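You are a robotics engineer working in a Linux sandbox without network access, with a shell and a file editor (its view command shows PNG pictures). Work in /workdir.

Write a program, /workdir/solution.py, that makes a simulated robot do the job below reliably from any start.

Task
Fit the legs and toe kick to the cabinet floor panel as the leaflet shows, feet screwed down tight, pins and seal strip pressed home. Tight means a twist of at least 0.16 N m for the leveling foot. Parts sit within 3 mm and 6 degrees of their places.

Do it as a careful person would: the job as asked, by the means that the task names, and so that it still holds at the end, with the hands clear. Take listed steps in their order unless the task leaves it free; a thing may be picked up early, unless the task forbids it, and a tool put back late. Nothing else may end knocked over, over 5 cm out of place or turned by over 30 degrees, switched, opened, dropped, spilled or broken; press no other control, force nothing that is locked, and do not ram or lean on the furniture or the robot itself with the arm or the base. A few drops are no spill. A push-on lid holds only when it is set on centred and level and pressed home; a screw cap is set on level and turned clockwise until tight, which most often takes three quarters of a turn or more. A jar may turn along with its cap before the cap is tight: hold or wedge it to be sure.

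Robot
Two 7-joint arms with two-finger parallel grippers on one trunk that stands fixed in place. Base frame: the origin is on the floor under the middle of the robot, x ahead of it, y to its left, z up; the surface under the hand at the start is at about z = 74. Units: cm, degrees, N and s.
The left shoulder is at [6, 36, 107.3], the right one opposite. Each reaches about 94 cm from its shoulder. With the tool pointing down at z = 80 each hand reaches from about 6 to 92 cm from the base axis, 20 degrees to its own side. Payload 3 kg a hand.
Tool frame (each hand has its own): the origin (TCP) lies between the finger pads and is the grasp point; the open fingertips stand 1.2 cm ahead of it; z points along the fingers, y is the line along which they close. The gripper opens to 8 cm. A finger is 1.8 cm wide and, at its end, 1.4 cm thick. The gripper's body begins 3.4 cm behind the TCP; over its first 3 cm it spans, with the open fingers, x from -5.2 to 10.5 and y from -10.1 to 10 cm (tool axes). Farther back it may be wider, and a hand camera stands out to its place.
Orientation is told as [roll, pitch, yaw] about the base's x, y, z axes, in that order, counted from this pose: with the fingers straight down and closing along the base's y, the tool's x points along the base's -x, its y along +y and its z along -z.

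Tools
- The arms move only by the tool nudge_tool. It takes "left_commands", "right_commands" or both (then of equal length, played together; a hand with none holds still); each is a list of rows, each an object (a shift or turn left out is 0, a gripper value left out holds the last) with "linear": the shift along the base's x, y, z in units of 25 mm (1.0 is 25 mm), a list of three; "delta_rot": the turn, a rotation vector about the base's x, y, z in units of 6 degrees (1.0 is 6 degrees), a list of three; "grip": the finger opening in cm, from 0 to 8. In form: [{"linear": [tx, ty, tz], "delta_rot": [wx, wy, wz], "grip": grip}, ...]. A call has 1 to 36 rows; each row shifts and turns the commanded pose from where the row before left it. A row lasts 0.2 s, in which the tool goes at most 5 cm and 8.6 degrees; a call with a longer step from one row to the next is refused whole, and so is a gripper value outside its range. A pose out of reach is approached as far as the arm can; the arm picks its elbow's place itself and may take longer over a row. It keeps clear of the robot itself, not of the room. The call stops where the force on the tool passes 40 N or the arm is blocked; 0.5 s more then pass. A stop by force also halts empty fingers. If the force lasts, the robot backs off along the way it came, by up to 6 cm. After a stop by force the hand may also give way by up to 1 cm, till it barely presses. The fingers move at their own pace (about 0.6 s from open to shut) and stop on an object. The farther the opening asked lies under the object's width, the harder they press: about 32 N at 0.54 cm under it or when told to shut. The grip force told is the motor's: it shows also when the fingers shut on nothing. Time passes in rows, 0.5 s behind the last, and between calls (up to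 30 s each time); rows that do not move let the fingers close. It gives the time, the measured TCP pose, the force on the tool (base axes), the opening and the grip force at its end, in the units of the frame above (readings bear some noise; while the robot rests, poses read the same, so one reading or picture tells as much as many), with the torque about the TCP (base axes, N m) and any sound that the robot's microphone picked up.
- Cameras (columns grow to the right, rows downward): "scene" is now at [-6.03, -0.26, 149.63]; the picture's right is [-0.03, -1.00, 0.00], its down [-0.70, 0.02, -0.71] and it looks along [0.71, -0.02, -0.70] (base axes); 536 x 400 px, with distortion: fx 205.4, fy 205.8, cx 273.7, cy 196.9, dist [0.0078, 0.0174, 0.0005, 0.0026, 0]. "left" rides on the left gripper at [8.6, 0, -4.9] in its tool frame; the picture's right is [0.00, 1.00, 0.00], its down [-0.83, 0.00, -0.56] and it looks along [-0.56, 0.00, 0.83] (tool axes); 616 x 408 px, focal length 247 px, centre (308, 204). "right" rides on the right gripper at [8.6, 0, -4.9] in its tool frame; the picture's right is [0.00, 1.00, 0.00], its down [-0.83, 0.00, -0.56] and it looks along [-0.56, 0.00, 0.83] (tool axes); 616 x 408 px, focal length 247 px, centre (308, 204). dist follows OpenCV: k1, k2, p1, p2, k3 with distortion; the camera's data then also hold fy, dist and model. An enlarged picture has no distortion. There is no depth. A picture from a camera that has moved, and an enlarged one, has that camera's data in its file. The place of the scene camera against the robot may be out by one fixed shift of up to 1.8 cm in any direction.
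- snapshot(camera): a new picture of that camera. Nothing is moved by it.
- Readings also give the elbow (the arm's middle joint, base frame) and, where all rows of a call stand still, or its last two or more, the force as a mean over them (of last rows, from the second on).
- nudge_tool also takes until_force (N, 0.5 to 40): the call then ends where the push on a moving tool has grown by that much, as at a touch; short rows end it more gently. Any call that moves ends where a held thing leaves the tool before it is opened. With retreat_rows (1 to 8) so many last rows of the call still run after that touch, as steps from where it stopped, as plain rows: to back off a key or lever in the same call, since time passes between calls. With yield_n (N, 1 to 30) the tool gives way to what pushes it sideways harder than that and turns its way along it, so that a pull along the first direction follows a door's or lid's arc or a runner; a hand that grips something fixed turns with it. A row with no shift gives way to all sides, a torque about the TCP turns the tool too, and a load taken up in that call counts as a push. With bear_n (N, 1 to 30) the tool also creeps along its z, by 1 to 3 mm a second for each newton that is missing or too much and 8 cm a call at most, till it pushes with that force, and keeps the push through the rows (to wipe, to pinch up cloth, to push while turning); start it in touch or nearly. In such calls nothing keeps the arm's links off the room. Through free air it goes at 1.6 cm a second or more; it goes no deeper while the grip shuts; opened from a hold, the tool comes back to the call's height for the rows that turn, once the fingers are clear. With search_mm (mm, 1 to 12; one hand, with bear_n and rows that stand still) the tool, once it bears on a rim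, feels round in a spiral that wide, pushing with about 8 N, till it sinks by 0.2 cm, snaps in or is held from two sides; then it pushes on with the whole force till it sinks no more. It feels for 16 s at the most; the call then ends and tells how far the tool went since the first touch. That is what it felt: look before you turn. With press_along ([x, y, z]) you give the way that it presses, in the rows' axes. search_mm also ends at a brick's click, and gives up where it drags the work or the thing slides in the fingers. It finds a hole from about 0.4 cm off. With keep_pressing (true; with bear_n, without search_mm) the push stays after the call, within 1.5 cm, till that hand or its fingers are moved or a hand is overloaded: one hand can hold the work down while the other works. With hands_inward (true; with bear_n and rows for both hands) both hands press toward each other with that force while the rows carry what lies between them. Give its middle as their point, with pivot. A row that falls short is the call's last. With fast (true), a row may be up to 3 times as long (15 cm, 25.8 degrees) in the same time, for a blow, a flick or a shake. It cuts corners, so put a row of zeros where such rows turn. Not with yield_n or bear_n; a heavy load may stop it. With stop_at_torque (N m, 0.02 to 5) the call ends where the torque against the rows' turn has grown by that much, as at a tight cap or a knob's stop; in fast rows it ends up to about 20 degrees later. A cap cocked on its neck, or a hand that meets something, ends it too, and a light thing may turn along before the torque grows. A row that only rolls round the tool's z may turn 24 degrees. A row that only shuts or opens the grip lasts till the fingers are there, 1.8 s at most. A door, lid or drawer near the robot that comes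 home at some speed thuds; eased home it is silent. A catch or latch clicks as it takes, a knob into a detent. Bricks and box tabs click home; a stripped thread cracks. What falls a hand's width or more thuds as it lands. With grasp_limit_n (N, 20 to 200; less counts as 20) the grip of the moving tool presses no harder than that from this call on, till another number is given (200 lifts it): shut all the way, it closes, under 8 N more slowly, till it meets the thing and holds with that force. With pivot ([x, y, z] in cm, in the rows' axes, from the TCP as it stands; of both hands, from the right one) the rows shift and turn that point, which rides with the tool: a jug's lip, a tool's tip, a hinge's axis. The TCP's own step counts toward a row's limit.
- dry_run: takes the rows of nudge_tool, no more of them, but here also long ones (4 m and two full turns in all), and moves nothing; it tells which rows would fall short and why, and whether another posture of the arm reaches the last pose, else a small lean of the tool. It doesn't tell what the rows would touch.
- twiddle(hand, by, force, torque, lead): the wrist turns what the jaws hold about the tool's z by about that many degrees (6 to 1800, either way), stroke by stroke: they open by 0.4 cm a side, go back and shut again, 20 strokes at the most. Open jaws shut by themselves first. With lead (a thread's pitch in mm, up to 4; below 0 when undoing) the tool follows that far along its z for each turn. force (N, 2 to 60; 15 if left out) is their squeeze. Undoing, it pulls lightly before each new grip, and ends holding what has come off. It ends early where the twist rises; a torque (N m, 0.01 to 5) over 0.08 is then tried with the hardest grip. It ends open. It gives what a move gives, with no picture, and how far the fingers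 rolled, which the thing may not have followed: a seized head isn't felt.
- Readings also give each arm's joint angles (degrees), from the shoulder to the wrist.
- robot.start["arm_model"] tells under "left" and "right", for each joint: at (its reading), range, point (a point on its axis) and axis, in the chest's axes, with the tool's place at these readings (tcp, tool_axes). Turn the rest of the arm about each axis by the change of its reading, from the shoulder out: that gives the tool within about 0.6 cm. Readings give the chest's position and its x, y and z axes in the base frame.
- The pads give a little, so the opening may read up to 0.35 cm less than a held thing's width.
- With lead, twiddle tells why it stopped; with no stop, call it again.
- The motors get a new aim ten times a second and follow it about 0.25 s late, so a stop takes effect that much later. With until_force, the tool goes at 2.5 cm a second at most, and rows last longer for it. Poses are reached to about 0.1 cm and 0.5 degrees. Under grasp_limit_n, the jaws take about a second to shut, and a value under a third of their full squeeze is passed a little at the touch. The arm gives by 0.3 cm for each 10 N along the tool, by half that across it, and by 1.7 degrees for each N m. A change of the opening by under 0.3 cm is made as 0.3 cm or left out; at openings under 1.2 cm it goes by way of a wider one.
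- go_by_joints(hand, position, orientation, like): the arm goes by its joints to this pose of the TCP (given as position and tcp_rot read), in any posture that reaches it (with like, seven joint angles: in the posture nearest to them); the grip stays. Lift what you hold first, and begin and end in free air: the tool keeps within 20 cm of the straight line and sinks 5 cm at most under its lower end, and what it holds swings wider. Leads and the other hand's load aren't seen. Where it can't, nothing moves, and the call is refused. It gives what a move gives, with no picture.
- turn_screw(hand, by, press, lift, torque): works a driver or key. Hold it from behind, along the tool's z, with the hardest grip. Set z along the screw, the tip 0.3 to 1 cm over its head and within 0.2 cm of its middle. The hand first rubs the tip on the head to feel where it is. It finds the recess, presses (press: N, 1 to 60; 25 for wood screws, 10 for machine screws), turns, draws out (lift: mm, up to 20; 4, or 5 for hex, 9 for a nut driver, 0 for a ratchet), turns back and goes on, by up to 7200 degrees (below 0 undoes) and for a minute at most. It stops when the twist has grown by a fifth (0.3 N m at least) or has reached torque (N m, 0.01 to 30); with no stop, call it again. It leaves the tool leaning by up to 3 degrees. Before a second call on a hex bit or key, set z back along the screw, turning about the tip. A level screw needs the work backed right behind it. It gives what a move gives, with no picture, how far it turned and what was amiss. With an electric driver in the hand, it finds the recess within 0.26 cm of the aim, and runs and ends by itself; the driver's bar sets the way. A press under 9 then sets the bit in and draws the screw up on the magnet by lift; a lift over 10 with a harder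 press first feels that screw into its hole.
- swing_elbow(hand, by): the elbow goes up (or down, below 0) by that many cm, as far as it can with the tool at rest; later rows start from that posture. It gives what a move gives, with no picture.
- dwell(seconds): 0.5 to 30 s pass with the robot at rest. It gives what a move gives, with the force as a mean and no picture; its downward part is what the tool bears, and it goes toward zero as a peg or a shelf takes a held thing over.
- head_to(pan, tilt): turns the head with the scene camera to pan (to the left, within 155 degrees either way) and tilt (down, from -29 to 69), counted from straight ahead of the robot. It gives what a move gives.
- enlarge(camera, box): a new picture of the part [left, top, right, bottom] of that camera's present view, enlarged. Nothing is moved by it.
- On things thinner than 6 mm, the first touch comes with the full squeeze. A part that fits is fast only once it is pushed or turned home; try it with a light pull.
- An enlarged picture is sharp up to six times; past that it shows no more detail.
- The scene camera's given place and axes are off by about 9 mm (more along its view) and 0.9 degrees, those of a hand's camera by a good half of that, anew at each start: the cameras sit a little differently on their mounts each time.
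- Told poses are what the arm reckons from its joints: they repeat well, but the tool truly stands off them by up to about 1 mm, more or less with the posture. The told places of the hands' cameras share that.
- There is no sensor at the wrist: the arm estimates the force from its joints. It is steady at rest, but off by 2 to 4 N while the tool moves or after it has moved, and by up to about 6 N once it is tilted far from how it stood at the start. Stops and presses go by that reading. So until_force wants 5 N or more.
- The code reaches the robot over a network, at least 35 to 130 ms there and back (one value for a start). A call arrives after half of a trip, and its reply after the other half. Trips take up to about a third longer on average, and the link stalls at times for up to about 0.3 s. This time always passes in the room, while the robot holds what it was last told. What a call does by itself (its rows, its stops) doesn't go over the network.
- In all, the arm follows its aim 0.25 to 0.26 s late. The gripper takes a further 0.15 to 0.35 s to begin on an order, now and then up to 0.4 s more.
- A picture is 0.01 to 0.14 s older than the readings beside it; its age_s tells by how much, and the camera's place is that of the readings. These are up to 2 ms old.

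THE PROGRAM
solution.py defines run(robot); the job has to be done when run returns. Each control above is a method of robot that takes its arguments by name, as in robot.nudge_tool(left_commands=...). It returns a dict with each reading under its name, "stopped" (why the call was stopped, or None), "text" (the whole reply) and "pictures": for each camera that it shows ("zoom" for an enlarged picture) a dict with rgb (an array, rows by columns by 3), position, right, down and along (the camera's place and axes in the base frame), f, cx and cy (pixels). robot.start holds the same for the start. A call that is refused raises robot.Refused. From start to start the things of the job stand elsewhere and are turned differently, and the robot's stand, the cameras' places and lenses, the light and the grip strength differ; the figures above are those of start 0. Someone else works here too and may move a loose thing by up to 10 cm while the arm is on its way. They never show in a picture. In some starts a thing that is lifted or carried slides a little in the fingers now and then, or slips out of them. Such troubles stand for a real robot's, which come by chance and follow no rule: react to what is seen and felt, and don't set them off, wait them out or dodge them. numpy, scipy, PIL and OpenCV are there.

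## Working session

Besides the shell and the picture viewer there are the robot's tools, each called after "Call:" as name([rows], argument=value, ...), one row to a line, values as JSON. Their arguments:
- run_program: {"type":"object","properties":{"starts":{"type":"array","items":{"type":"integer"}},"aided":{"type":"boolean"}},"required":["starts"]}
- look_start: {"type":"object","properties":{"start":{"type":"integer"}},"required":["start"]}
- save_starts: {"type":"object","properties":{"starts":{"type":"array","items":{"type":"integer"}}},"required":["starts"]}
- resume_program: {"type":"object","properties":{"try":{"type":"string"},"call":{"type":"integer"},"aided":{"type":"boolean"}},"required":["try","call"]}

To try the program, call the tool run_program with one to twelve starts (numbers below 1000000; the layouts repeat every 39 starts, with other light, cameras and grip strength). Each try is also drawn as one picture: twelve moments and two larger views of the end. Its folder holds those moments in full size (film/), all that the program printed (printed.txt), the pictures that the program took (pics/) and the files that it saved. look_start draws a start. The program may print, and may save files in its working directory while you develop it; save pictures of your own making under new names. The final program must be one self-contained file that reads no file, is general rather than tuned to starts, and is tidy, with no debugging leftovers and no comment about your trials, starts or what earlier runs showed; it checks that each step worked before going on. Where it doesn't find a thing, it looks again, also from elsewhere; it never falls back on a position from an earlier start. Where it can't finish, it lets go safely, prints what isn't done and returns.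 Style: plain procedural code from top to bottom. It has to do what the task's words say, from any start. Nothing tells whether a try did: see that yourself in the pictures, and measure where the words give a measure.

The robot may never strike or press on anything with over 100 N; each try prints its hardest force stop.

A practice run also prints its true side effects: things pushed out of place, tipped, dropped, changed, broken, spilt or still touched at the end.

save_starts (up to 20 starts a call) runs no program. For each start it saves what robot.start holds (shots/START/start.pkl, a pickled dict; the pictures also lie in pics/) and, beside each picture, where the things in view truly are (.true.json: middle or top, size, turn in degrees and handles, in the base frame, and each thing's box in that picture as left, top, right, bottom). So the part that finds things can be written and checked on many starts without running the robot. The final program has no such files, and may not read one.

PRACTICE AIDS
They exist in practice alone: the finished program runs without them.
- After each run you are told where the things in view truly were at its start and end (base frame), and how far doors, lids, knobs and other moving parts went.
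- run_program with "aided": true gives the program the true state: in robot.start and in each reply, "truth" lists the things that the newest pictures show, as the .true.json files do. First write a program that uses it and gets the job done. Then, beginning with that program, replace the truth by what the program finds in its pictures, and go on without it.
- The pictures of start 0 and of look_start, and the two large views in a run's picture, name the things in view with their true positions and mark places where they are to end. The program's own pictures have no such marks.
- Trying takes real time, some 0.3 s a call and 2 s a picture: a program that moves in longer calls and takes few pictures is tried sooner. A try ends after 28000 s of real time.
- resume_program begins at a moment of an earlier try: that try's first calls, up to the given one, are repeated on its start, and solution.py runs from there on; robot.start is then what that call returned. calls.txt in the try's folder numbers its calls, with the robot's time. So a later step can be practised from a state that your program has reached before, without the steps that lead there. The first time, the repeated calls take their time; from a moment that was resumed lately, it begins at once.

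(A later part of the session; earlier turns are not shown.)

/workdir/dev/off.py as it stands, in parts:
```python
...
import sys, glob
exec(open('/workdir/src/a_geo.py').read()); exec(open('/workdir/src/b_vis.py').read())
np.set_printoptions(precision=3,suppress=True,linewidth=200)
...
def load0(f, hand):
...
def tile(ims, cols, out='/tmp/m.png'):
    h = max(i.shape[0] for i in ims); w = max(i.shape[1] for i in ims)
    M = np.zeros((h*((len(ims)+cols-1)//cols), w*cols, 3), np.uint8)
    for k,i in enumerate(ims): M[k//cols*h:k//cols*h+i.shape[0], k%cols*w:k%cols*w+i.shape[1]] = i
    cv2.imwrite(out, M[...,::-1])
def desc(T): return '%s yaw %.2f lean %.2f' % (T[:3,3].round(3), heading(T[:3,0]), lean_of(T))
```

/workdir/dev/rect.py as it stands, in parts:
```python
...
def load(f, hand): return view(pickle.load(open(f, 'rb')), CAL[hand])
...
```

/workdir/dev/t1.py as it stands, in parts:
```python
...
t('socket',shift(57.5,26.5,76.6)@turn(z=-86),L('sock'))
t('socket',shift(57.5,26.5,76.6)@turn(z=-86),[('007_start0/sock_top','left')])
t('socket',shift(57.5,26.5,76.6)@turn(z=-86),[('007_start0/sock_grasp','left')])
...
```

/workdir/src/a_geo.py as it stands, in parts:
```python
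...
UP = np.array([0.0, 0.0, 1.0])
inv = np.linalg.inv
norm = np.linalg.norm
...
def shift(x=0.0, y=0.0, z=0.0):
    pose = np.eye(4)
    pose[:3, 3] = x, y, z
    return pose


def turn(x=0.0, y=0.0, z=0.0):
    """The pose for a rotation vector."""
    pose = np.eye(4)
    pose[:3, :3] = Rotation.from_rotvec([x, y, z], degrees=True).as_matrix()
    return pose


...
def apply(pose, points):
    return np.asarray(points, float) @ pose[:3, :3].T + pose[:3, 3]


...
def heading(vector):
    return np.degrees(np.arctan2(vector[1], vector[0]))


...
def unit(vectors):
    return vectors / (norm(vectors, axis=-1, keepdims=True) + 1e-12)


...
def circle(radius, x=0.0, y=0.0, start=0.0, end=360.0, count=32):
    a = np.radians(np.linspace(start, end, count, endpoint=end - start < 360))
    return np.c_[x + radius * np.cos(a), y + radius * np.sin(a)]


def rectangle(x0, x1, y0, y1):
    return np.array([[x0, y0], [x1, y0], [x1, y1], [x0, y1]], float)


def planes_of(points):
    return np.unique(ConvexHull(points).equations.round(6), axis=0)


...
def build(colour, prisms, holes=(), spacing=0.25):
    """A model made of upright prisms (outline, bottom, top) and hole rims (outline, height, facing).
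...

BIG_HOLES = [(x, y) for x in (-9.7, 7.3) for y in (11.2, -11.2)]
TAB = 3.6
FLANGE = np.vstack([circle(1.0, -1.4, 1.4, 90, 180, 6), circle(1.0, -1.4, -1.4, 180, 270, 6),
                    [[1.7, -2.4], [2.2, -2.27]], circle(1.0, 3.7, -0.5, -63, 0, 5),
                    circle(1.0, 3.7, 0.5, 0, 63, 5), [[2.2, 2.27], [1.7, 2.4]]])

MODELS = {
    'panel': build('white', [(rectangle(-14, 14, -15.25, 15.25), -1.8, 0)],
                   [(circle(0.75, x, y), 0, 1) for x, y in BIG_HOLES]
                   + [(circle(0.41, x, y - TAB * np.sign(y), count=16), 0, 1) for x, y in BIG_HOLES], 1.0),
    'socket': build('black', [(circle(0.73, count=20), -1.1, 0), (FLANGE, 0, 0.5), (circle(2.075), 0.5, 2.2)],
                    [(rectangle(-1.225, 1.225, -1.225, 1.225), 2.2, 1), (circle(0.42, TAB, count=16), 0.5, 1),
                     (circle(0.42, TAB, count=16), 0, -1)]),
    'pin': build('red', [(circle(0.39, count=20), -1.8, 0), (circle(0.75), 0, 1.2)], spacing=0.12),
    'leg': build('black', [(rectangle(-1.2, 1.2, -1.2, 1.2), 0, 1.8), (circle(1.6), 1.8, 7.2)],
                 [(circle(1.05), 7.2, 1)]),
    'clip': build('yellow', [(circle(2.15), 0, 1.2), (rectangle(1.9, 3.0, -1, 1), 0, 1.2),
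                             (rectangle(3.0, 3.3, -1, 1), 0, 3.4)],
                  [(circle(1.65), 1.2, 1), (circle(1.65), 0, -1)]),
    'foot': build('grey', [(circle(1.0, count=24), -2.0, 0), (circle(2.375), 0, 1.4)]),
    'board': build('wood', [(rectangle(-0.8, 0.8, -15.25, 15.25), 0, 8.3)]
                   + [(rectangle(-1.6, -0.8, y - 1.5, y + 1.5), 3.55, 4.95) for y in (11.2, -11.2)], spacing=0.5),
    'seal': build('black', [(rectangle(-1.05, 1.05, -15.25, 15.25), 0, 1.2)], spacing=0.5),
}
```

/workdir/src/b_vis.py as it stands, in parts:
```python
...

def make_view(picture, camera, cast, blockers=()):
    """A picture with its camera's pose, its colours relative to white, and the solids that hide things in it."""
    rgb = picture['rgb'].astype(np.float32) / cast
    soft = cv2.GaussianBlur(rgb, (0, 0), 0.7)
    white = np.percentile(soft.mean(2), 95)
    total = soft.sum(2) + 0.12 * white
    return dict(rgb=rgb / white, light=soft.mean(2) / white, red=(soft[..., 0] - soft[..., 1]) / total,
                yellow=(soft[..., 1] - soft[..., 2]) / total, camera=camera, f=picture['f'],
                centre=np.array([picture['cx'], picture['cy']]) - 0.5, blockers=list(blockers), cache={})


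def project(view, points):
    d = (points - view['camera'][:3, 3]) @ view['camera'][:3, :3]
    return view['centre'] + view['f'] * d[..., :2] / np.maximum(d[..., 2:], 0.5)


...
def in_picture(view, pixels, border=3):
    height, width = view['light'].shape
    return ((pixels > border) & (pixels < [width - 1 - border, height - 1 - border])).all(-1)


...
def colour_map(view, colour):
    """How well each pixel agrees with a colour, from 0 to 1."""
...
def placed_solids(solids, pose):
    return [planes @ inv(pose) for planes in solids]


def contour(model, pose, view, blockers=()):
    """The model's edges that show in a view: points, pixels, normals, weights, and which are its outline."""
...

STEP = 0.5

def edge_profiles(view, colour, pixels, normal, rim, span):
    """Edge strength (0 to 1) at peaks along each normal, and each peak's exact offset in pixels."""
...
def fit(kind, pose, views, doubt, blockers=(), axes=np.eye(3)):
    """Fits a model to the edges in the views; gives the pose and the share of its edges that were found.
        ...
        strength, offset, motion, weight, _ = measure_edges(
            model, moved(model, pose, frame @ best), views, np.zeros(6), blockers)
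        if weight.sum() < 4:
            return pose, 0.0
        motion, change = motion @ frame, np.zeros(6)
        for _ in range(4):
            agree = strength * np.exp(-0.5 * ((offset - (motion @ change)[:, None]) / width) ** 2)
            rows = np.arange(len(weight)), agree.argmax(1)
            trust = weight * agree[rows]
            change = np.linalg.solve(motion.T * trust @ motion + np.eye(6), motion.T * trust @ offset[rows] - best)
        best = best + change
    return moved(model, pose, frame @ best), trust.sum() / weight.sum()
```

View /tmp/m.png

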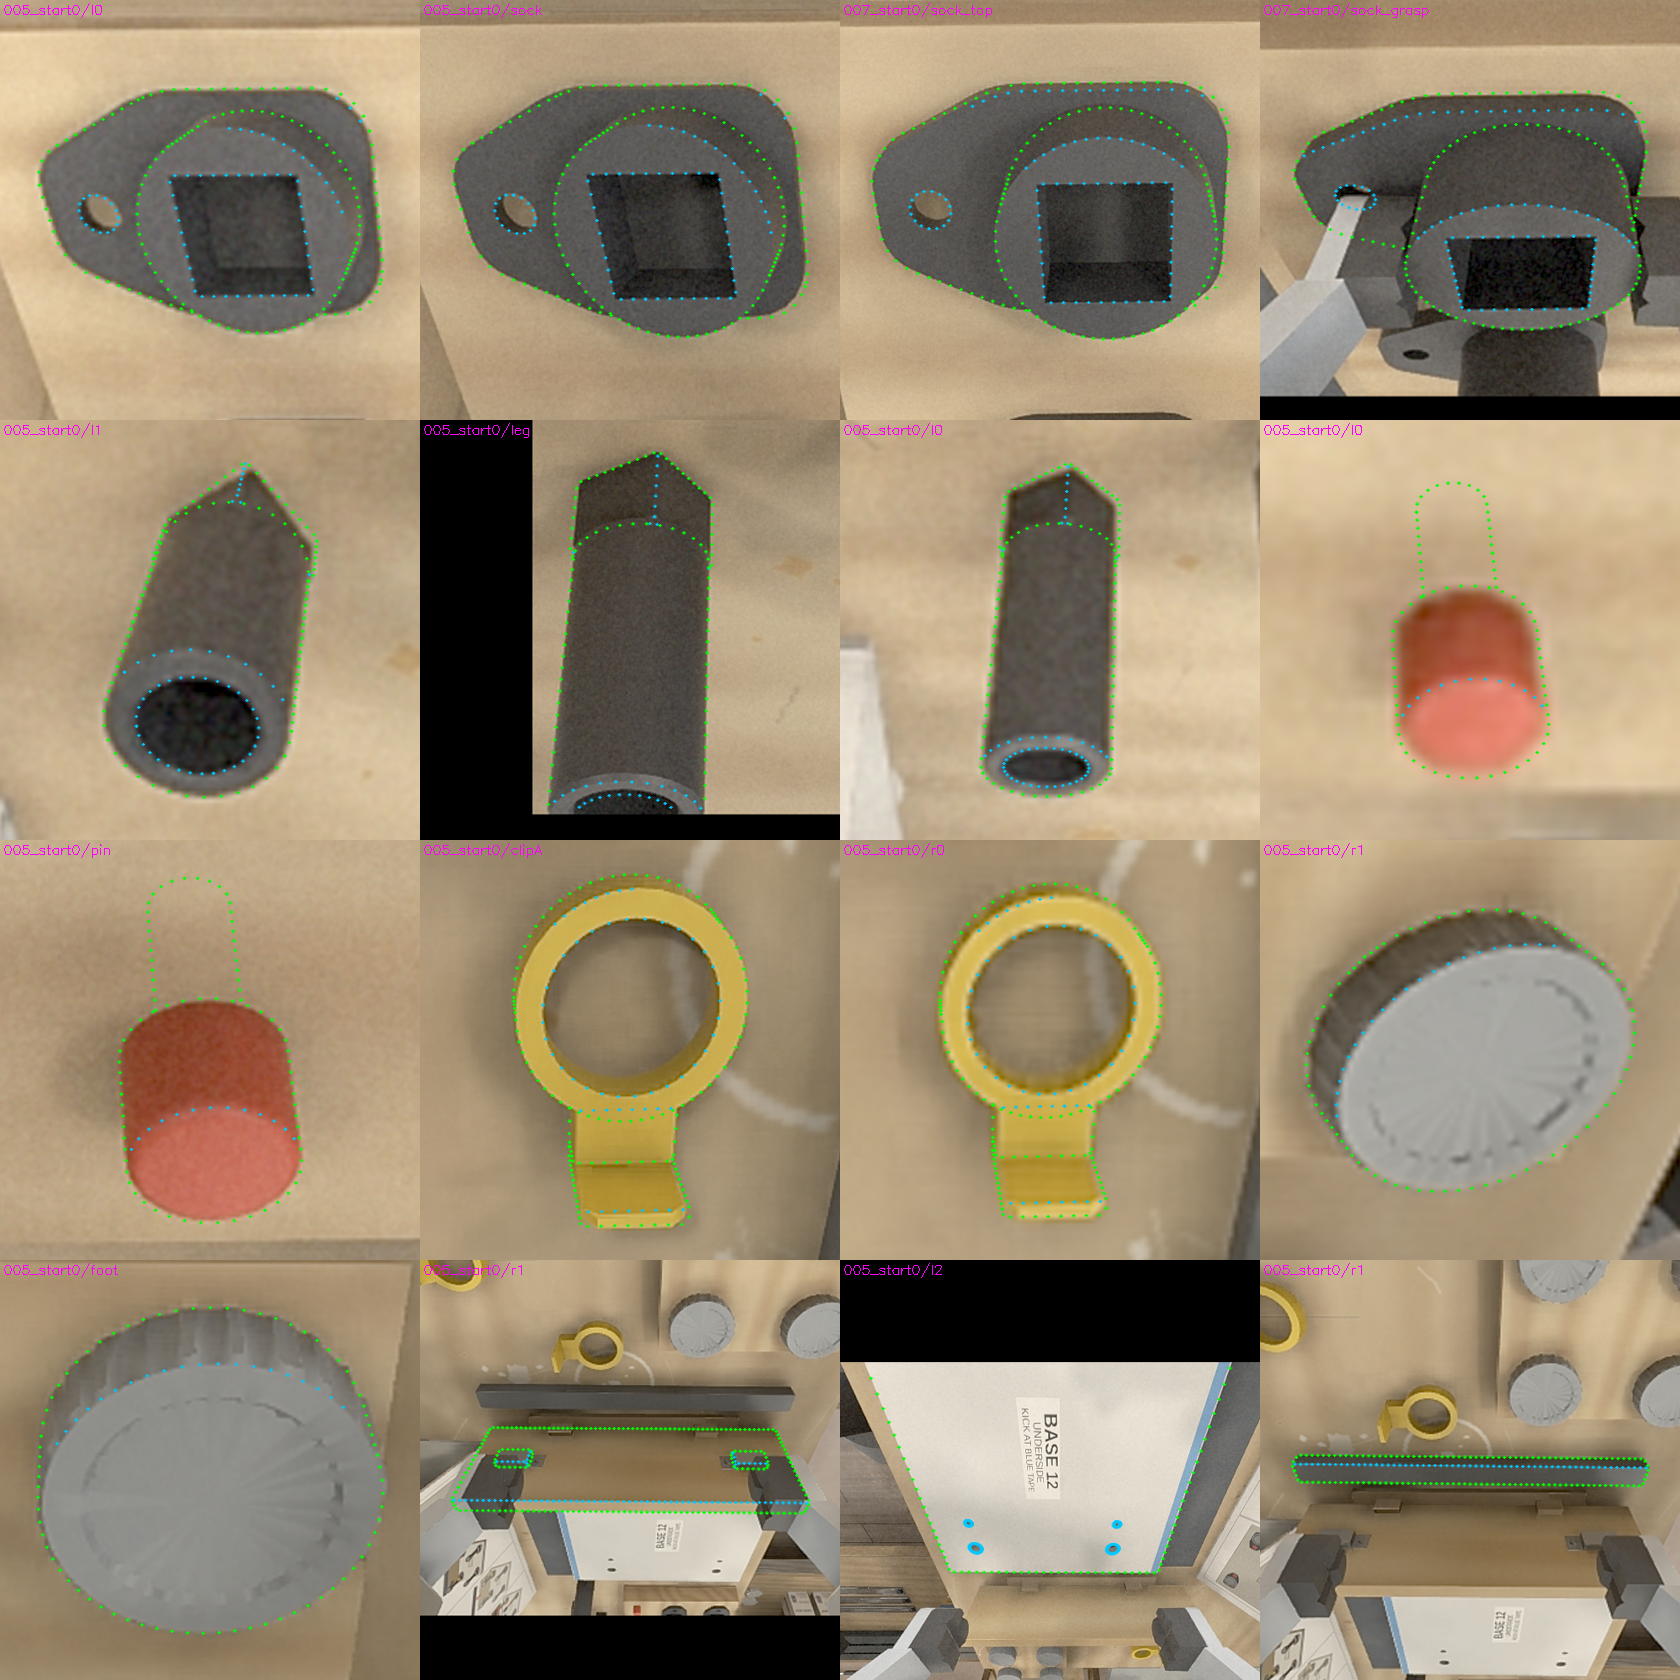

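```bash
cd /workdir/dev && sed -i 's/trust = weight \* agree\[rows\]/trust = weight * agree[rows] \/ EDGE_NOISE ** 2/; s/trust.sum() \/ weight.sum()/weight @ agree[rows] \/ weight.sum()/; s/^STEP = 0.5/STEP, EDGE_NOISE = 0.5, 0.4/' ../src/b_vis.py && cat > t2.py <<'E'
from off import *
def resid(kind,T,v,sel):
    m=MODELS[kind]; P,uv,n,w,rim=contour(m,T,v)
    st,of=edge_profiles(v,m['colour'],uv,n,rim,6)
    ag=st*np.exp(-0.5*(of/1.5)**2); k=ag.argmax(1); i=np.arange(len(k))
    Q=apply(inv(T),P); s=sel(Q,rim)&(ag[i,k]>0.3)
    sc=v['f']/((P[s]-v['camera'][:3,3])@v['camera'][:3,2]).mean()
    return '%+.2fpx %+.3fcm (n %d, %.0f px/cm)'%(of[i,k][s].mean(), of[i,k][s].mean()/sc, s.sum(), sc)
for gam in (1,1.5,2.2):
  print('gamma',gam)
  def ld(f,h):
    v=load0(f,h); v['rgb']=v['rgb']**gam; return v
  for f in ['005_start0/l0','005_start0/l1','005_start0/leg','005_start0/leg2']:
    v=ld(f,'left'); T,s=fit('leg',shift(84.1,29,74)@turn(z=-55),[v],np.array([.2,.2,.05,.1,.1,5]))
    print(f,desc(T),'tube',resid('leg',T,v,lambda Q,r:r&(Q[:,2]>2)&(Q[:,2]<7)),'square',resid('leg',T,v,lambda Q,r:r&(Q[:,2]<1.7)))
  for f in ['005_start0/l0','005_start0/sock','007_start0/sock_top']:
    v=ld(f,'left'); T,s=fit('socket',shift(57.3,26.5,76.6)@turn(z=-89),[v],np.array([.2,.2,.05,.1,.1,5]))
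    print(f,desc(T),'flange',resid('socket',T,v,lambda Q,r:r&(Q[:,2]<.55)&(abs(Q[:,1])>2.39)),'pocket',resid('socket',T,v,lambda Q,r:~r&(Q[:,2]>2.1)&(abs(Q[:,:2]).max(1)<1.23)))
E
python3 t2.py 2>&1 | grep -v -i warn
```

```text
gamma 1
005_start0/l0 [84.141 28.966 73.883] yaw -60.08 lean 0.03 tube -0.22px -0.028cm (n 38, 8 px/cm) square -0.61px -0.085cm (n 19, 7 px/cm)
005_start0/l1 [83.969 28.95  73.9  ] yaw -51.97 lean 0.03 tube -0.26px -0.023cm (n 36, 12 px/cm) square -0.38px -0.038cm (n 9, 10 px/cm)
005_start0/leg [84.143 28.963 73.849] yaw -63.80 lean 0.14 tube +0.02px +0.001cm (n 34, 32 px/cm) square -0.29px -0.010cm (n 9, 29 px/cm)
005_start0/leg2 [83.997 28.943 73.893] yaw -54.86 lean 0.17 tube -0.27px -0.012cm (n 35, 23 px/cm) square -0.69px -0.034cm (n 2, 20 px/cm)
005_start0/l0 [57.291 26.521 76.648] yaw -89.17 lean 0.08 flange -0.33px -0.022cm (n 14, 15 px/cm) pocket -0.02px -0.001cm (n 40, 16 px/cm)
005_start0/sock [57.277 26.54  76.715] yaw -89.06 lean 0.24 flange -0.45px -0.015cm (n 14, 30 px/cm) pocket -0.04px -0.001cm (n 40, 32 px/cm)
007_start0/sock_top [57.296 26.523 76.683] yaw -89.13 lean 0.41 flange -0.10px -0.002cm (n 8, 42 px/cm) pocket +0.04px +0.001cm (n 40, 44 px/cm)
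gamma 1.5
005_start0/l0 [84.103 28.969 73.9  ] yaw -58.63 lean 0.03 tube -0.15px -0.018cm (n 39, 8 px/cm) square -0.60px -0.083cm (n 17, 7 px/cm)
005_start0/l1 [83.953 28.955 73.922] yaw -51.91 lean 0.04 tube -0.23px -0.020cm (n 37, 12 px/cm) square -0.37px -0.037cm (n 8, 10 px/cm)
005_start0/leg [84.104 28.964 73.87 ] yaw -62.68 lean 0.14 tube +0.03px +0.001cm (n 33, 32 px/cm) square -0.47px -0.016cm (n 6, 29 px/cm)
005_start0/leg2 [83.991 28.945 73.905] yaw -54.55 lean 0.18 tube -0.24px -0.010cm (n 35, 23 px/cm) square -0.58px -0.029cm (n 2, 20 px/cm)
005_start0/l0 [57.287 26.528 76.666] yaw -89.16 lean 0.08 flange -0.32px -0.021cm (n 14, 15 px/cm) pocket -0.02px -0.001cm (n 40, 16 px/cm)
005_start0/sock [57.268 26.551 76.738] yaw -89.02 lean 0.26 flange -0.54px -0.018cm (n 14, 30 px/cm) pocket -0.01px -0.000cm (n 40, 32 px/cm)
007_start0/sock_top [57.293 26.524 76.689] yaw -89.12 lean 0.43 flange -0.09px -0.002cm (n 8, 42 px/cm) pocket +0.05px +0.001cm (n 40, 44 px/cm)
gamma 2.2
005_start0/l0 [84.08  28.976 73.915] yaw -55.60 lean 0.03 tube -0.08px -0.009cm (n 38, 8 px/cm) square -0.56px -0.078cm (n 17, 7 px/cm)
005_start0/l1 [83.934 28.96  73.947] yaw -51.74 lean 0.03 tube -0.18px -0.016cm (n 36, 12 px/cm) square -0.34px -0.034cm (n 8, 10 px/cm)
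005_start0/leg [84.028 28.97  73.893] yaw -59.02 lean 0.05 tube -0.03px -0.001cm (n 33, 32 px/cm) square -1.33px -0.046cm (n 1, 29 px/cm)
005_start0/leg2 [83.982 28.945 73.919] yaw -54.24 lean 0.17 tube -0.20px -0.008cm (n 35, 23 px/cm) square -0.20px -0.010cm (n 1, 20 px/cm)
005_start0/l0 [57.285 26.533 76.68 ] yaw -89.18 lean 0.08 flange -0.27px -0.018cm (n 14, 15 px/cm) pocket -0.02px -0.001cm (n 40, 16 px/cm)
005_start0/sock [57.267 26.553 76.745] yaw -89.03 lean 0.25 flange -0.51px -0.017cm (n 14, 30 px/cm) pocket -0.02px -0.000cm (n 40, 32 px/cm)
007_start0/sock_top [57.291 26.525 76.696] yaw -89.11 lean 0.43 flange -0.05px -0.001cm (n 8, 42 px/cm) pocket +0.06px +0.001cm (n 40, 44 px/cm)
```

```bash
cd /workdir/dev && python3 - <<'E'
from off import *
ims=[]
for f in ['007_start0/leg_right2','007_start0/leg_left','005_start0/leg','005_start0/leg2']:
    p=pickle.load(open('/workdir/runs/'+f+'.pkl','rb')); im=(255*np.clip(p['rgb']/110.,0,1)**0.9).astype(np.uint8)
    ims.append(cv2.resize(im,None,fx=1.3,fy=1.3,interpolation=cv2.INTER_CUBIC)); print(p['f'],p['position'])
tile(ims,2)
E
```

```text
861.3 [ 58.08 -14.91  95.69]
541.8 [ 49.36  11.93 105.97]
987.9 [51.34 31.12 94.9 ]
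494.0 [71.38 31.96 96.98]
```

View /tmp/m.png

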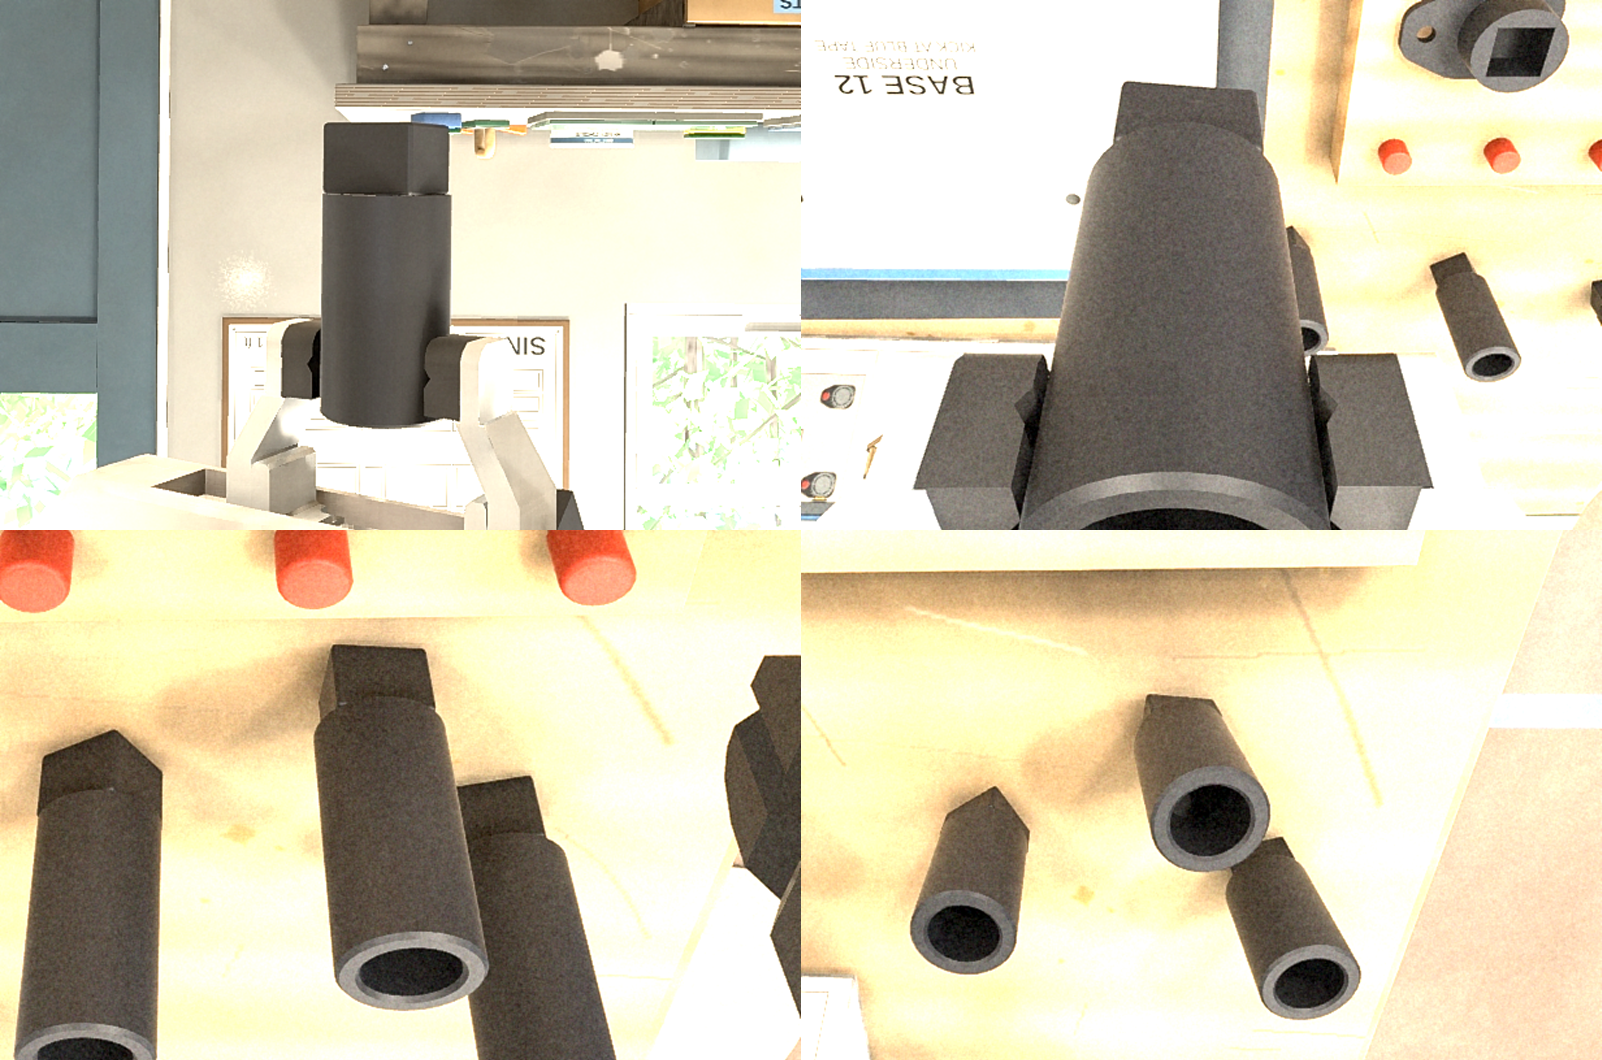

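```bash
cd /workdir/dev && cat > t3.py <<'E'
from off import *
import itertools
V={f:load0(f,'left') for f in ['005_start0/l0','005_start0/l1','005_start0/leg','005_start0/leg2','007_start0/leg_top','007_start0/leg_grasp']}
vr=load0('007_start0/leg_right2','right'); vl=load0('007_start0/leg_left','left'); vh=load0('007_start0/leg_held','left')
legs=[((84.05,28.96),-58),((80.3,35.9),-95),((81.8,18.0),-57),((86.1,39.8),-75)]
def blockers(i): return [s for j,(p,y) in enumerate(legs) if j!=i for s in placed_solids(MODELS['leg']['solids'],shift(*p,74))]
def score(h,c,top,verbose=False,r=1.6,sq=1.8):
    MODELS['leg']=build('black', [(rectangle(-h, h, -h, h), c, sq), (circle(r), sq, top)],[(circle(1.05), 7.2, 1)],spacing=0.15)
    tot=[]
    for i,(p,y) in enumerate(legs):
        out=[]
        for f,v in V.items():
            T,s=fit('leg',shift(*p,74)@turn(z=y),[v],np.array([.15,.15,.08,.2,.2,5]),blockers(i))
            if s>0.25: tot.append(s); out.append('%6.1f/%.2f/%.2f'%(heading(T[:3,0]),T[2,3],s))
        if verbose: print(y,*out)
    return np.mean(tot)
for h in (1.12,1.15,1.17,1.2):
    print(h,[round(score(h,c,t),3) for c,t in ((0,7.2),(0.06,7.2),(0.06,7.12),(0.12,7.12))])
score(1.15,0.06,7.12,True)
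score(1.18,0.06,7.12,True)
E
python3 t3.py 2>&1 | grep -v -i warn
```

```text
1.12 [np.float64(0.504), np.float64(0.508), np.float64(0.493), np.float64(0.489)]
1.15 [np.float64(0.503), np.float64(0.515), np.float64(0.499), np.float64(0.499)]
1.17 [np.float64(0.503), np.float64(0.518), np.float64(0.499), np.float64(0.504)]
1.2 [np.float64(0.488), np.float64(0.499), np.float64(0.484), np.float64(0.493)]
-58  -58.3/73.95/0.57  -56.3/73.92/0.56  -57.2/73.94/0.43  -59.2/73.97/0.50  -57.1/74.07/0.40  -56.3/73.98/0.39
-95  -94.3/73.97/0.55  -93.4/74.00/0.53  -95.8/74.01/0.41  -94.1/73.98/0.51  -95.3/74.00/0.48  -96.3/74.05/0.49
-57  -55.3/73.99/0.53  -57.7/74.04/0.56
-75  -76.7/73.96/0.61  -73.5/73.91/0.54  -76.6/73.87/0.55  -74.7/73.95/0.48  -76.0/73.93/0.37
-58  -58.5/73.93/0.57  -55.5/73.90/0.56  -61.9/73.92/0.41  -56.7/73.94/0.50  -56.9/74.03/0.40  -56.5/73.97/0.38
-95  -92.9/73.96/0.55  -93.6/73.98/0.53  -93.7/74.02/0.40  -94.3/73.97/0.51  -94.6/73.99/0.49  -95.5/74.05/0.50
-57  -53.8/73.97/0.53  -57.0/74.02/0.55
-75  -75.1/73.95/0.61  -73.5/73.91/0.54  -75.2/73.86/0.54  -73.3/73.95/0.48  -74.3/73.94/0.38
```

```bash
cd /workdir && df -h /workdir | tail -1; python3 - <<'E'
import json,glob,collections
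d=collections.defaultdict(set)
for f in glob.glob('shots/*/pics/*.true.json'):
    for t in json.load(open(f))['things']: d[t['name']].add((tuple(t['size']),tuple(t['foot_top_z'])))
for k,v in d.items(): print(k,v)
E
ls runs/009_start1/pics | head -8; cat runs/009_start1/pics/$(ls runs/009_start1/pics | head -1); du -sh runs/009_start1
cd dev; python3 - <<'E'
from off import *
import itertools
def rect(v,z,x0,x1,y0,y1,s=18):
    a=np.arange(y1,y0,-1/s); b=np.arange(x1,x0,-1/s)
    P=np.stack(np.broadcast_arrays(b[:,None],a[None,:],z),-1).astype(float)
    uv=project(v,P).astype(np.float32); im=cv2.remap(v['raw'],uv[...,0],uv[...,1],cv2.INTER_CUBIC)
    im=(255*(im/255.)**0.7).astype(np.uint8); ov=im.copy()
    for x in range(int(np.ceil(x0/5)*5),int(x1),5): r=int((x1-x)*s); cv2.line(ov,(0,r),(9999,r),(0,255,255)); cv2.putText(im,str(x),(2,r),0,.45,(255,0,255))
    for y in range(int(np.ceil(y0/5)*5),int(y1),5): c=int((y1-y)*s); cv2.line(ov,(c,0),(c,9999),(0,255,255)); cv2.putText(im,str(y),(c,12),0,.45,(255,0,255))
    return cv2.addWeighted(im,.8,ov,.2,0)
tile([rect(load0('005_start0/l0','left'),76.6,50,82,15,47),rect(load0('005_start0/r1','right'),76.6,50,82,-50,-18),rect(load0('005_start0/r1','right'),74.6,57,89,-42,-10),
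rect(load0('007_start0/pin_held','left'),74,75,107,-2,30),rect(load0('008_start0/foot_held','right'),74,75,107,-27,5),rect(load0('008_start0/board_held','right'),74.6,57,89,-42,-10)],3)
E
```

```text
/dev/vda        252G  2.0G   80G   3% /
cabinet floor panel {((30.5, 28.0, 1.8), (74.0, 75.8))}
leg socket {((7.1, 4.8, 3.3), (75.5, 78.8))}
cabinet leg {((3.2, 3.2, 7.2), (74.0, 81.2))}
toe kick clip {((4.3, 5.4, 3.4), (74.0, 77.4))}
toe kick board {((30.5, 2.4, 8.3), (74.6, 82.9))}
locking pin {((1.5, 1.5, 3.0), (74.8, 77.8))}
leveling foot {((4.8, 4.8, 3.4), (74.6, 78.0))}
000_left.json
000_left.png
000_right.json
000_right.png
000_scene.json
000_scene.png
003_left.json
003_left.png
{"position": [50.29, 37.31, 102.94], "right": [-0.0004, 1.0, 0.0002], "down": [0.8262, 0.0002, 0.5634], "along": [0.5634, 0.0004, -0.8262], "f": 247.0, "cx": 308.0, "cy": 204.0, "age_s": 0.047}36M	runs/009_start1
```

View /tmp/m.png

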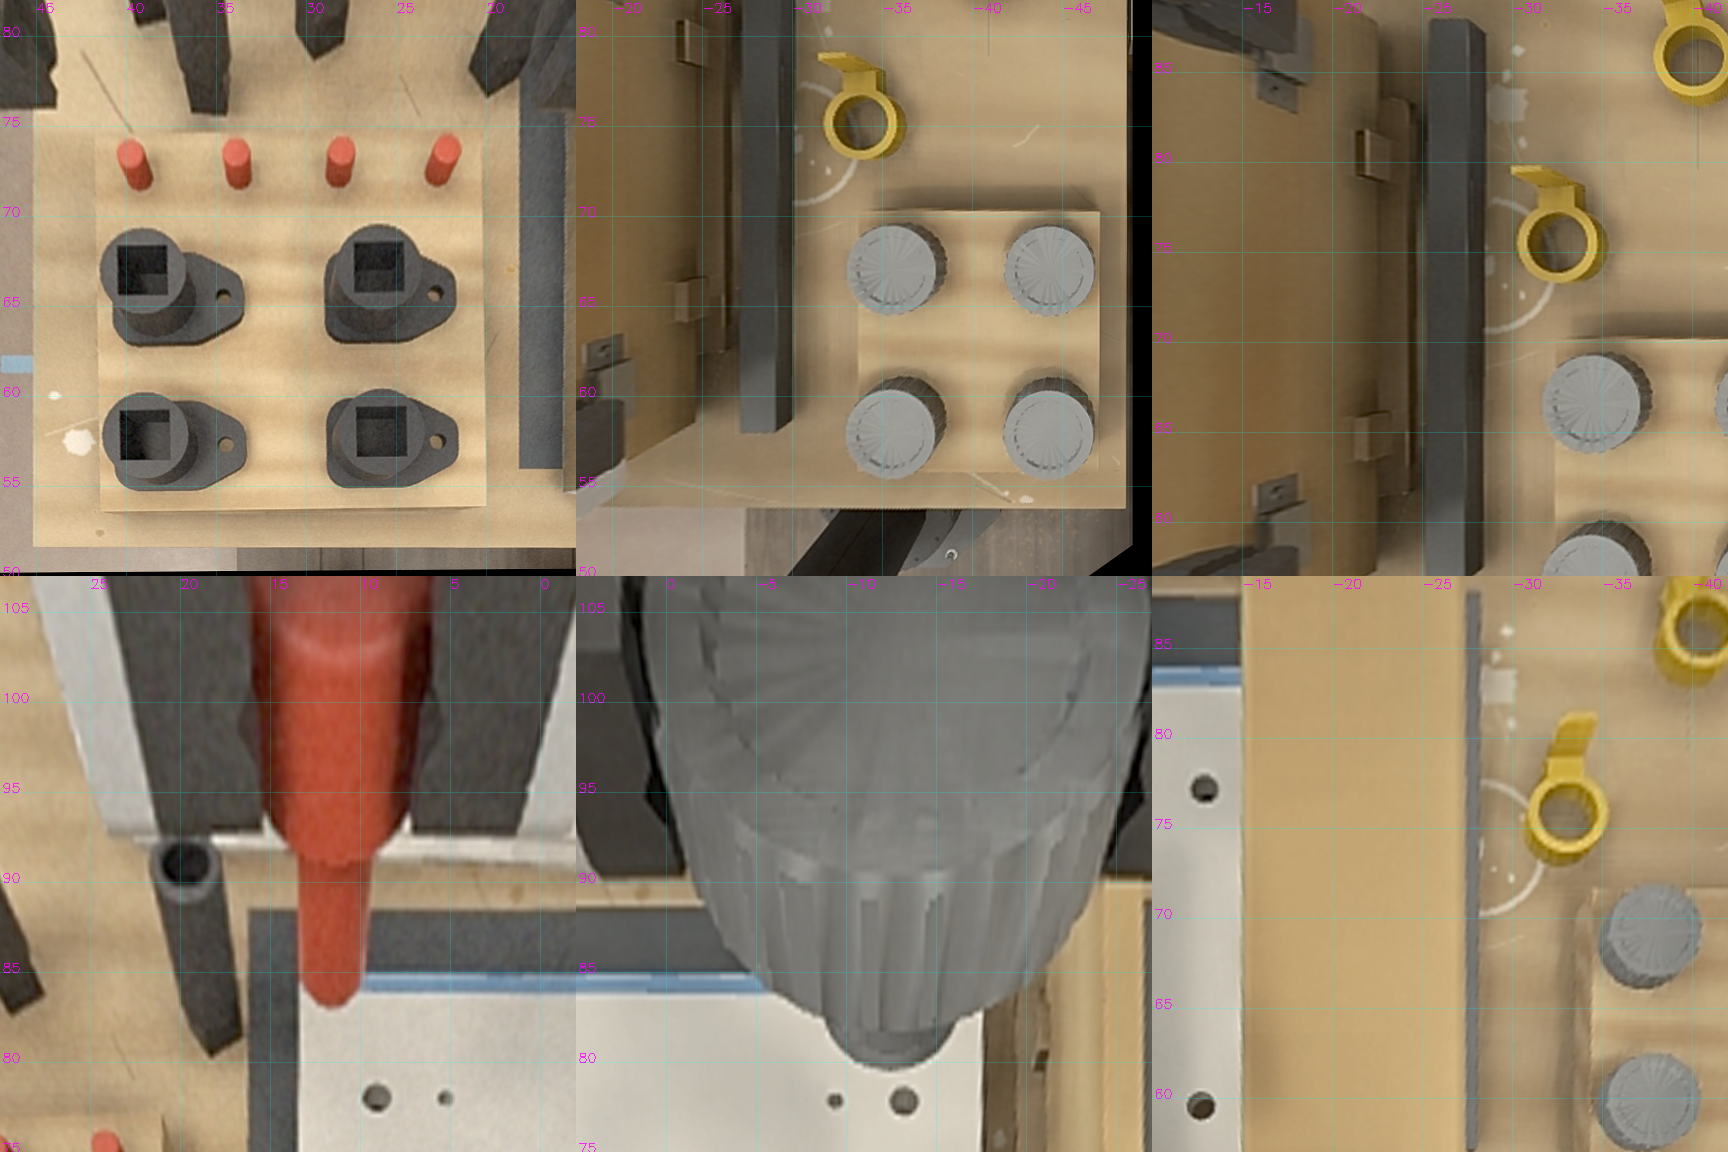

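```bash
cd /workdir/src && python3 - <<'E'
import re
s=open('a_geo.py').read()
i=s.index("BIG_HOLES =")
s=s[:i]+'''BIG_HOLES = [(x, y) for x in (-9.7, 7.3) for y in (11.2, -11.2)]
TAB = 3.6
SMALL_HOLES = [(x, y - TAB * np.sign(y)) for x, y in BIG_HOLES]
FLANGE = np.vstack([circle(1.3, -1.08, 1.08, 90, 180, 6), circle(1.3, -1.08, -1.08, 180, 270, 6),
                    [[1.7, -2.38], [2.2, -2.25]], circle(1.0, 3.68, -0.5, -63, 0, 5),
                    circle(1.0, 3.68, 0.5, 0, 63, 5), [[2.2, 2.25], [1.7, 2.38]]])

MODELS = {
    'panel': build('white', [(rectangle(-14, 14, -15.25, 15.25), -1.8, 0)],
                   [(circle(0.75, *p), 0, 1) for p in BIG_HOLES]
                   + [(circle(0.41, *p, count=16), 0, 1) for p in SMALL_HOLES], 0.8),
    'socket': build('black', [(circle(0.73, count=20), -1.1, 0), (FLANGE, 0, 0.5), (circle(2.075), 0.5, 2.2)],
                    [(rectangle(-1.225, 1.225, -1.225, 1.225), 2.2, 1), (circle(0.42, TAB, count=16), 0.5, 1),
                     (circle(0.42, TAB, count=16), 0, -1)]),
    'pin': build('red', [(circle(0.39, count=20), -1.8, 0), (circle(0.75), 0, 1.2)], spacing=0.15),
    'leg': build('black', [(rectangle(-1.16, 1.16, -1.16, 1.16), 0.05, 1.8), (circle(1.6), 1.8, 7.17)],
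                 [(circle(1.05), 7.2, 1)], 0.2),
    'clip': build('yellow', [(circle(2.15), 0, 1.2), (rectangle(1.9, 3.0, -1, 1), 0, 1.2),
                             (rectangle(3.0, 3.3, -1, 1), 0, 3.4)],
                  [(circle(1.65), 1.2, 1), (circle(1.65), 0, -1)]),
    'foot': build('grey', [(circle(1.0, count=24), -2.0, 0), (circle(2.375), 0, 1.4)]),
    'board': build('wood', [(rectangle(-0.8, 0.8, -15.25, 15.25), 0, 8.3)]
                   + [(rectangle(-1.6, -0.8, y - 1.5, y + 1.5), 3.55, 4.95) for y in (11.2, -11.2)], spacing=0.5),
    'seal': build('black', [(rectangle(-1.05, 1.05, -15.25, 15.25), 0, 1.2)], spacing=0.5),
    'socket tray': build('wood', [(rectangle(-10.5, 10.5, -10.75, 10.75), 0, 2.6)], spacing=0.8),
    'foot tray': build('wood', [(rectangle(-7.25, 7.25, -6.7, 6.7), 0, 2.6)], spacing=0.8),
}

# The turn about its own axis after which a part looks the same (0: it is round).
SYMMETRY = dict(panel=360, socket=360, pin=0, leg=90, clip=360, foot=0, board=360, seal=180)

# The directions, in a part's own frame, that can point down when it lies at rest; upright comes first.
DOWNS = {
    'panel': [(0, 0, -1)],
    'socket': [(0, 0, -1), (0.27, 0, -0.96), (0, 0.55, -0.84), (0, -0.55, -0.84), (-0.55, 0, -0.84),
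               (0, 0.98, 0.19), (0, -0.98, 0.19), (-0.98, 0, 0.19), (0, 0, 1)],
    'pin': [(0, 0, -1), (1, 0, 0), (0, 0, 1)],
    'leg': [(0, 0, -1), (1, 0, 0), (0, 0, 1)],
    'clip': [(0, 0, -1), (1, 0, 0), (0.35, 0.94, 0), (0.35, -0.94, 0), (-0.39, 0, 0.92)],
    'foot': [(0, 0, -1), (0.82, 0, -0.57), (1, 0, 0), (0, 0, 1)],
    'board': [(0, 0, -1), (1, 0, 0), (-0.98, 0, -0.2)],
    'seal': [(0, 0, -1), (1, 0, 0), (0, 0, 1)],
}


def resting(kind, down):
    """The pose of a part that rests on the plane z = 0 with its middle over the origin."""
    down = unit(np.array(down, float))
    axis = np.cross(down, -UP)
    pose = turn(*(unit(axis) if norm(axis) > 1e-6 else np.eye(3)[0]) * np.degrees(np.arccos(-down[2])))
    x, y, _ = apply(pose, MODELS[kind]['middle'])
    return shift(-x, -y, -apply(pose, MODELS[kind]['corners'])[:, 2].min()) @ pose


def yaws_of(kind, pose, step):
    """The turns about the vertical that give a part in this pose a different look."""
    period = SYMMETRY[kind] if abs(pose[2, 2]) > 0.99 else 360
    return np.arange(0, max(period, 1), step)
'''
open('a_geo.py','w').write(s)
E
cat > c_search.py <<'E'


def direction_maps(view, colour):
    """For 16 directions, how near each pixel is to an edge that leaves the colour that way."""
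    if ('edges', colour) not in view['cache']:
        soft = cv2.GaussianBlur(view['rgb'], (0, 0), 0.9)
        slopes = [cv2.Sobel(soft, cv2.CV_32F, *order) / 8 for order in ((1, 0), (0, 1))]
        level = 0.008 + 0.025 * soft.mean(2)
        covered = np.zeros(level.shape, np.uint8)
        for corners in view['fingers']:
            cv2.fillConvexPoly(covered, cv2.convexHull(project(view, corners).astype(np.int32)), 1)
        covered[[0, -1]] = covered[:, [0, -1]] = 1
        maps = []
        for c, s in circle(1, count=16):
            across, along = [((a * slopes[0] + b * slopes[1]) ** 2).mean(2) for a, b in ((c, s), (-s, c))]
            inside = cv2.warpAffine(colour_map(view, colour), np.array([[1, 0, 2 * c], [0, 1, 2 * s]]),
                                    level.shape[::-1])
            strength = cv2.dilate((inside * across / (across + 5 * along + level ** 2)).astype(np.float32),
                                  np.ones((3, 3)))
            maps.append(np.where(covered, 0.3, strength))
        view['cache']['edges', colour] = np.array(maps)
    return view['cache']['edges', colour]


def at_pixels(image, pixels, *first):
    height, width = image.shape[-2:]
    pixels = np.rint(pixels).astype(int)
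    return image[(*first, pixels[..., 1].clip(0, height - 1), pixels[..., 0].clip(0, width - 1))]


def guesses(kind, views, region, poses, count):
    """Slides the part, in each of the poses, over a region (x0, x1, y0, y1); gives the likeliest places."""
    model = MODELS[kind]
    pitch = np.clip(0.12 * model['radius'], 0.25, 0.45)
    grid = np.mgrid[region[0]:region[1]:pitch, region[2]:region[3]:pitch, 0:1].reshape(3, -1).T
    near = [cv2.dilate(cv2.blur(colour_map(view, model['colour']), (4, 4)),
                       np.ones((25, 25) if kind == 'clip' else (5, 5))) for view in views]
    found, tiles = [], {}
    for pose in poses:
        middle = apply(pose, model['middle'])
        key = tuple(middle.round(1))
        if key not in tiles:
            votes = 0
            for view, image in zip(views, near):
                pixels = project(view, grid + middle)
                votes += np.where(in_picture(view, pixels), np.where(at_pixels(image, pixels) > 0.5, 1, -1), 0)
            cells = grid[votes > 0]
            tile = (cells[:, :2] // 7) @ [1000, 1]
            tiles[key] = [cells[tile == t] for t in np.unique(tile)]
        for cells in tiles[key]:
            centre, score = cells.mean(0), 0
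            for view in views:
                points, _, normal, weight, rim = contour(model, shift(*centre) @ pose, dict(view, blockers=[]))
                total = np.cumsum(weight * rim)
                if len(total) == 0 or total[-1] < 3:
                    score += np.full(len(cells), 0.3)
                    continue
                picks = np.searchsorted(total, total[-1] * (np.arange(40) + 0.5) / 40)
                bins = np.rint(np.arctan2(normal[picks, 1], normal[picks, 0]) * 8 / np.pi).astype(int) % 16
                pixels = project(view, points[picks] + (cells - centre)[:, None])
                score += at_pixels(direction_maps(view, model['colour']), pixels, bins).mean(1)
            for _ in range(3):
                k = score.argmax()
                found.append((score[k] / len(views), shift(*cells[k]) @ pose))
                score[norm(cells - cells[k], axis=1) < 2] = 0
    chosen = []
    for score, pose in sorted(found, key=lambda f: -f[0]):
        middle = apply(pose, model['middle'])
        rivals = [other for other in chosen if norm(apply(other, model['middle']) - middle) < 2]
        if score > 0.25 and len(chosen) < count and len(rivals) < 6:
            chosen.append(pose)
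    return chosen
E
python3 - <<'E'
s=open('/workdir/src/b_vis.py').read()
s=s.replace('def make_view(picture, camera, cast, blockers=()):','def make_view(picture, camera, cast, fingers=()):')
s=s.replace('"""A picture with its camera\'s pose, its colours relative to white, and the solids that hide things in it."""','"""A picture with its camera\'s pose, its colours relative to white, and the fingers that hide things in it."""')
s=s.replace("- 0.5, blockers=list(blockers), cache={})","- 0.5, fingers=fingers,\n                blockers=[planes_of(corners) for corners in fingers], cache={})")
open('/workdir/src/b_vis.py','w').write(s)
E
cd ../dev && sed -i "s#exec(open('/workdir/src/b_vis.py').read())#exec(open('/workdir/src/b_vis.py').read()); exec(open('/workdir/src/c_search.py').read())#" off.py && cat > t4.py <<'E'
from off import *
L=[load0('005_start0/'+f,'left') for f in ('l0','l1')]+[load0('007_start0/pin_held','left')]
R=[load0('005_start0/'+f,'right') for f in ('r0','r1','r2')]
def t(kind,views,region,poses,n,doubt=(.25,.25,.08,.3,.3,5)):
    t0=time.time(); g=guesses(kind,views,region,poses,n); t1=time.time()
    r=sorted([fit(kind,p,views,np.array(doubt)) for p in g],key=lambda r:-r[1]); print(kind,len(g),'%.1fs %.1fs'%(t1-t0,time.time()-t1))
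    out=[]
    for T,s in r:
        if all(norm(T[:3,3]-o[:3,3])>1.5 for o in out): out.append(T); print('   ',desc(T),'%.2f'%s)
def P(kind,z,step,yaws=None): return [shift(z=z)@turn(z=y)@resting(kind,(0,0,-1)) for y in (yaws if yaws is not None else yaws_of(kind,np.eye(4),step))]
t('socket',L,(48,100,10,50),P('socket',75.5,12),40)
t('pin',L,(48,100,10,50),P('pin',74.8,12),20)
t('leg',L,(48,100,10,50),P('leg',74,15),40)
t('clip',R,(48,100,-50,-10),P('clip',74,12),20)
t('foot',R,(48,100,-50,-10),P('foot',74.6,12),20)
t('board',R,(58,88,-35,-10),P('board',74.6,0,np.arange(70,110,1.5)),12,(.3,.3,.08,.3,.3,1))
t('seal',R,(58,88,-40,-10),P('seal',74,0,np.arange(70,110,1.5)),12,(.3,.3,.08,.3,.3,1))
v=load0('006_start0/cal_left_00','left'); v['camera'][:3,3]+=[.5,.5,.9]
t('panel',[v],(58,88,-15,15),P('panel',74,0,np.arange(-21,22,1.5)),12,(.5,.5,.6,.6,.6,1))
E
python3 t4.py
```

```text
Traceback (most recent call last):
  File "/workdir/dev/t4.py", line 11, in <module>
    t('socket',L,(48,100,10,50),P('socket',75.5,12),40)
    ~^^^^^^^^^^^^^^^^^^^^^^^^^^^^^^^^^^^^^^^^^^^^^^^^^^
  File "/workdir/dev/t4.py", line 5, in t
    t0=time.time(); g=guesses(kind,views,region,poses,n); t1=time.time()
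                      ~~~~~~~^^^^^^^^^^^^^^^^^^^^^^^^^^^
  File "<string>", line 61, in guesses
  File "<string>", line 7, in direction_maps
cv2.error: OpenCV(4.12.0) /io/opencv/modules/imgproc/src/filter.simd.hpp:3096: error: (-213:The function/feature is not implemented) Unsupported combination of buffer format (=22), and destination format (=21) in function 'getLinearColumnFilter'
```

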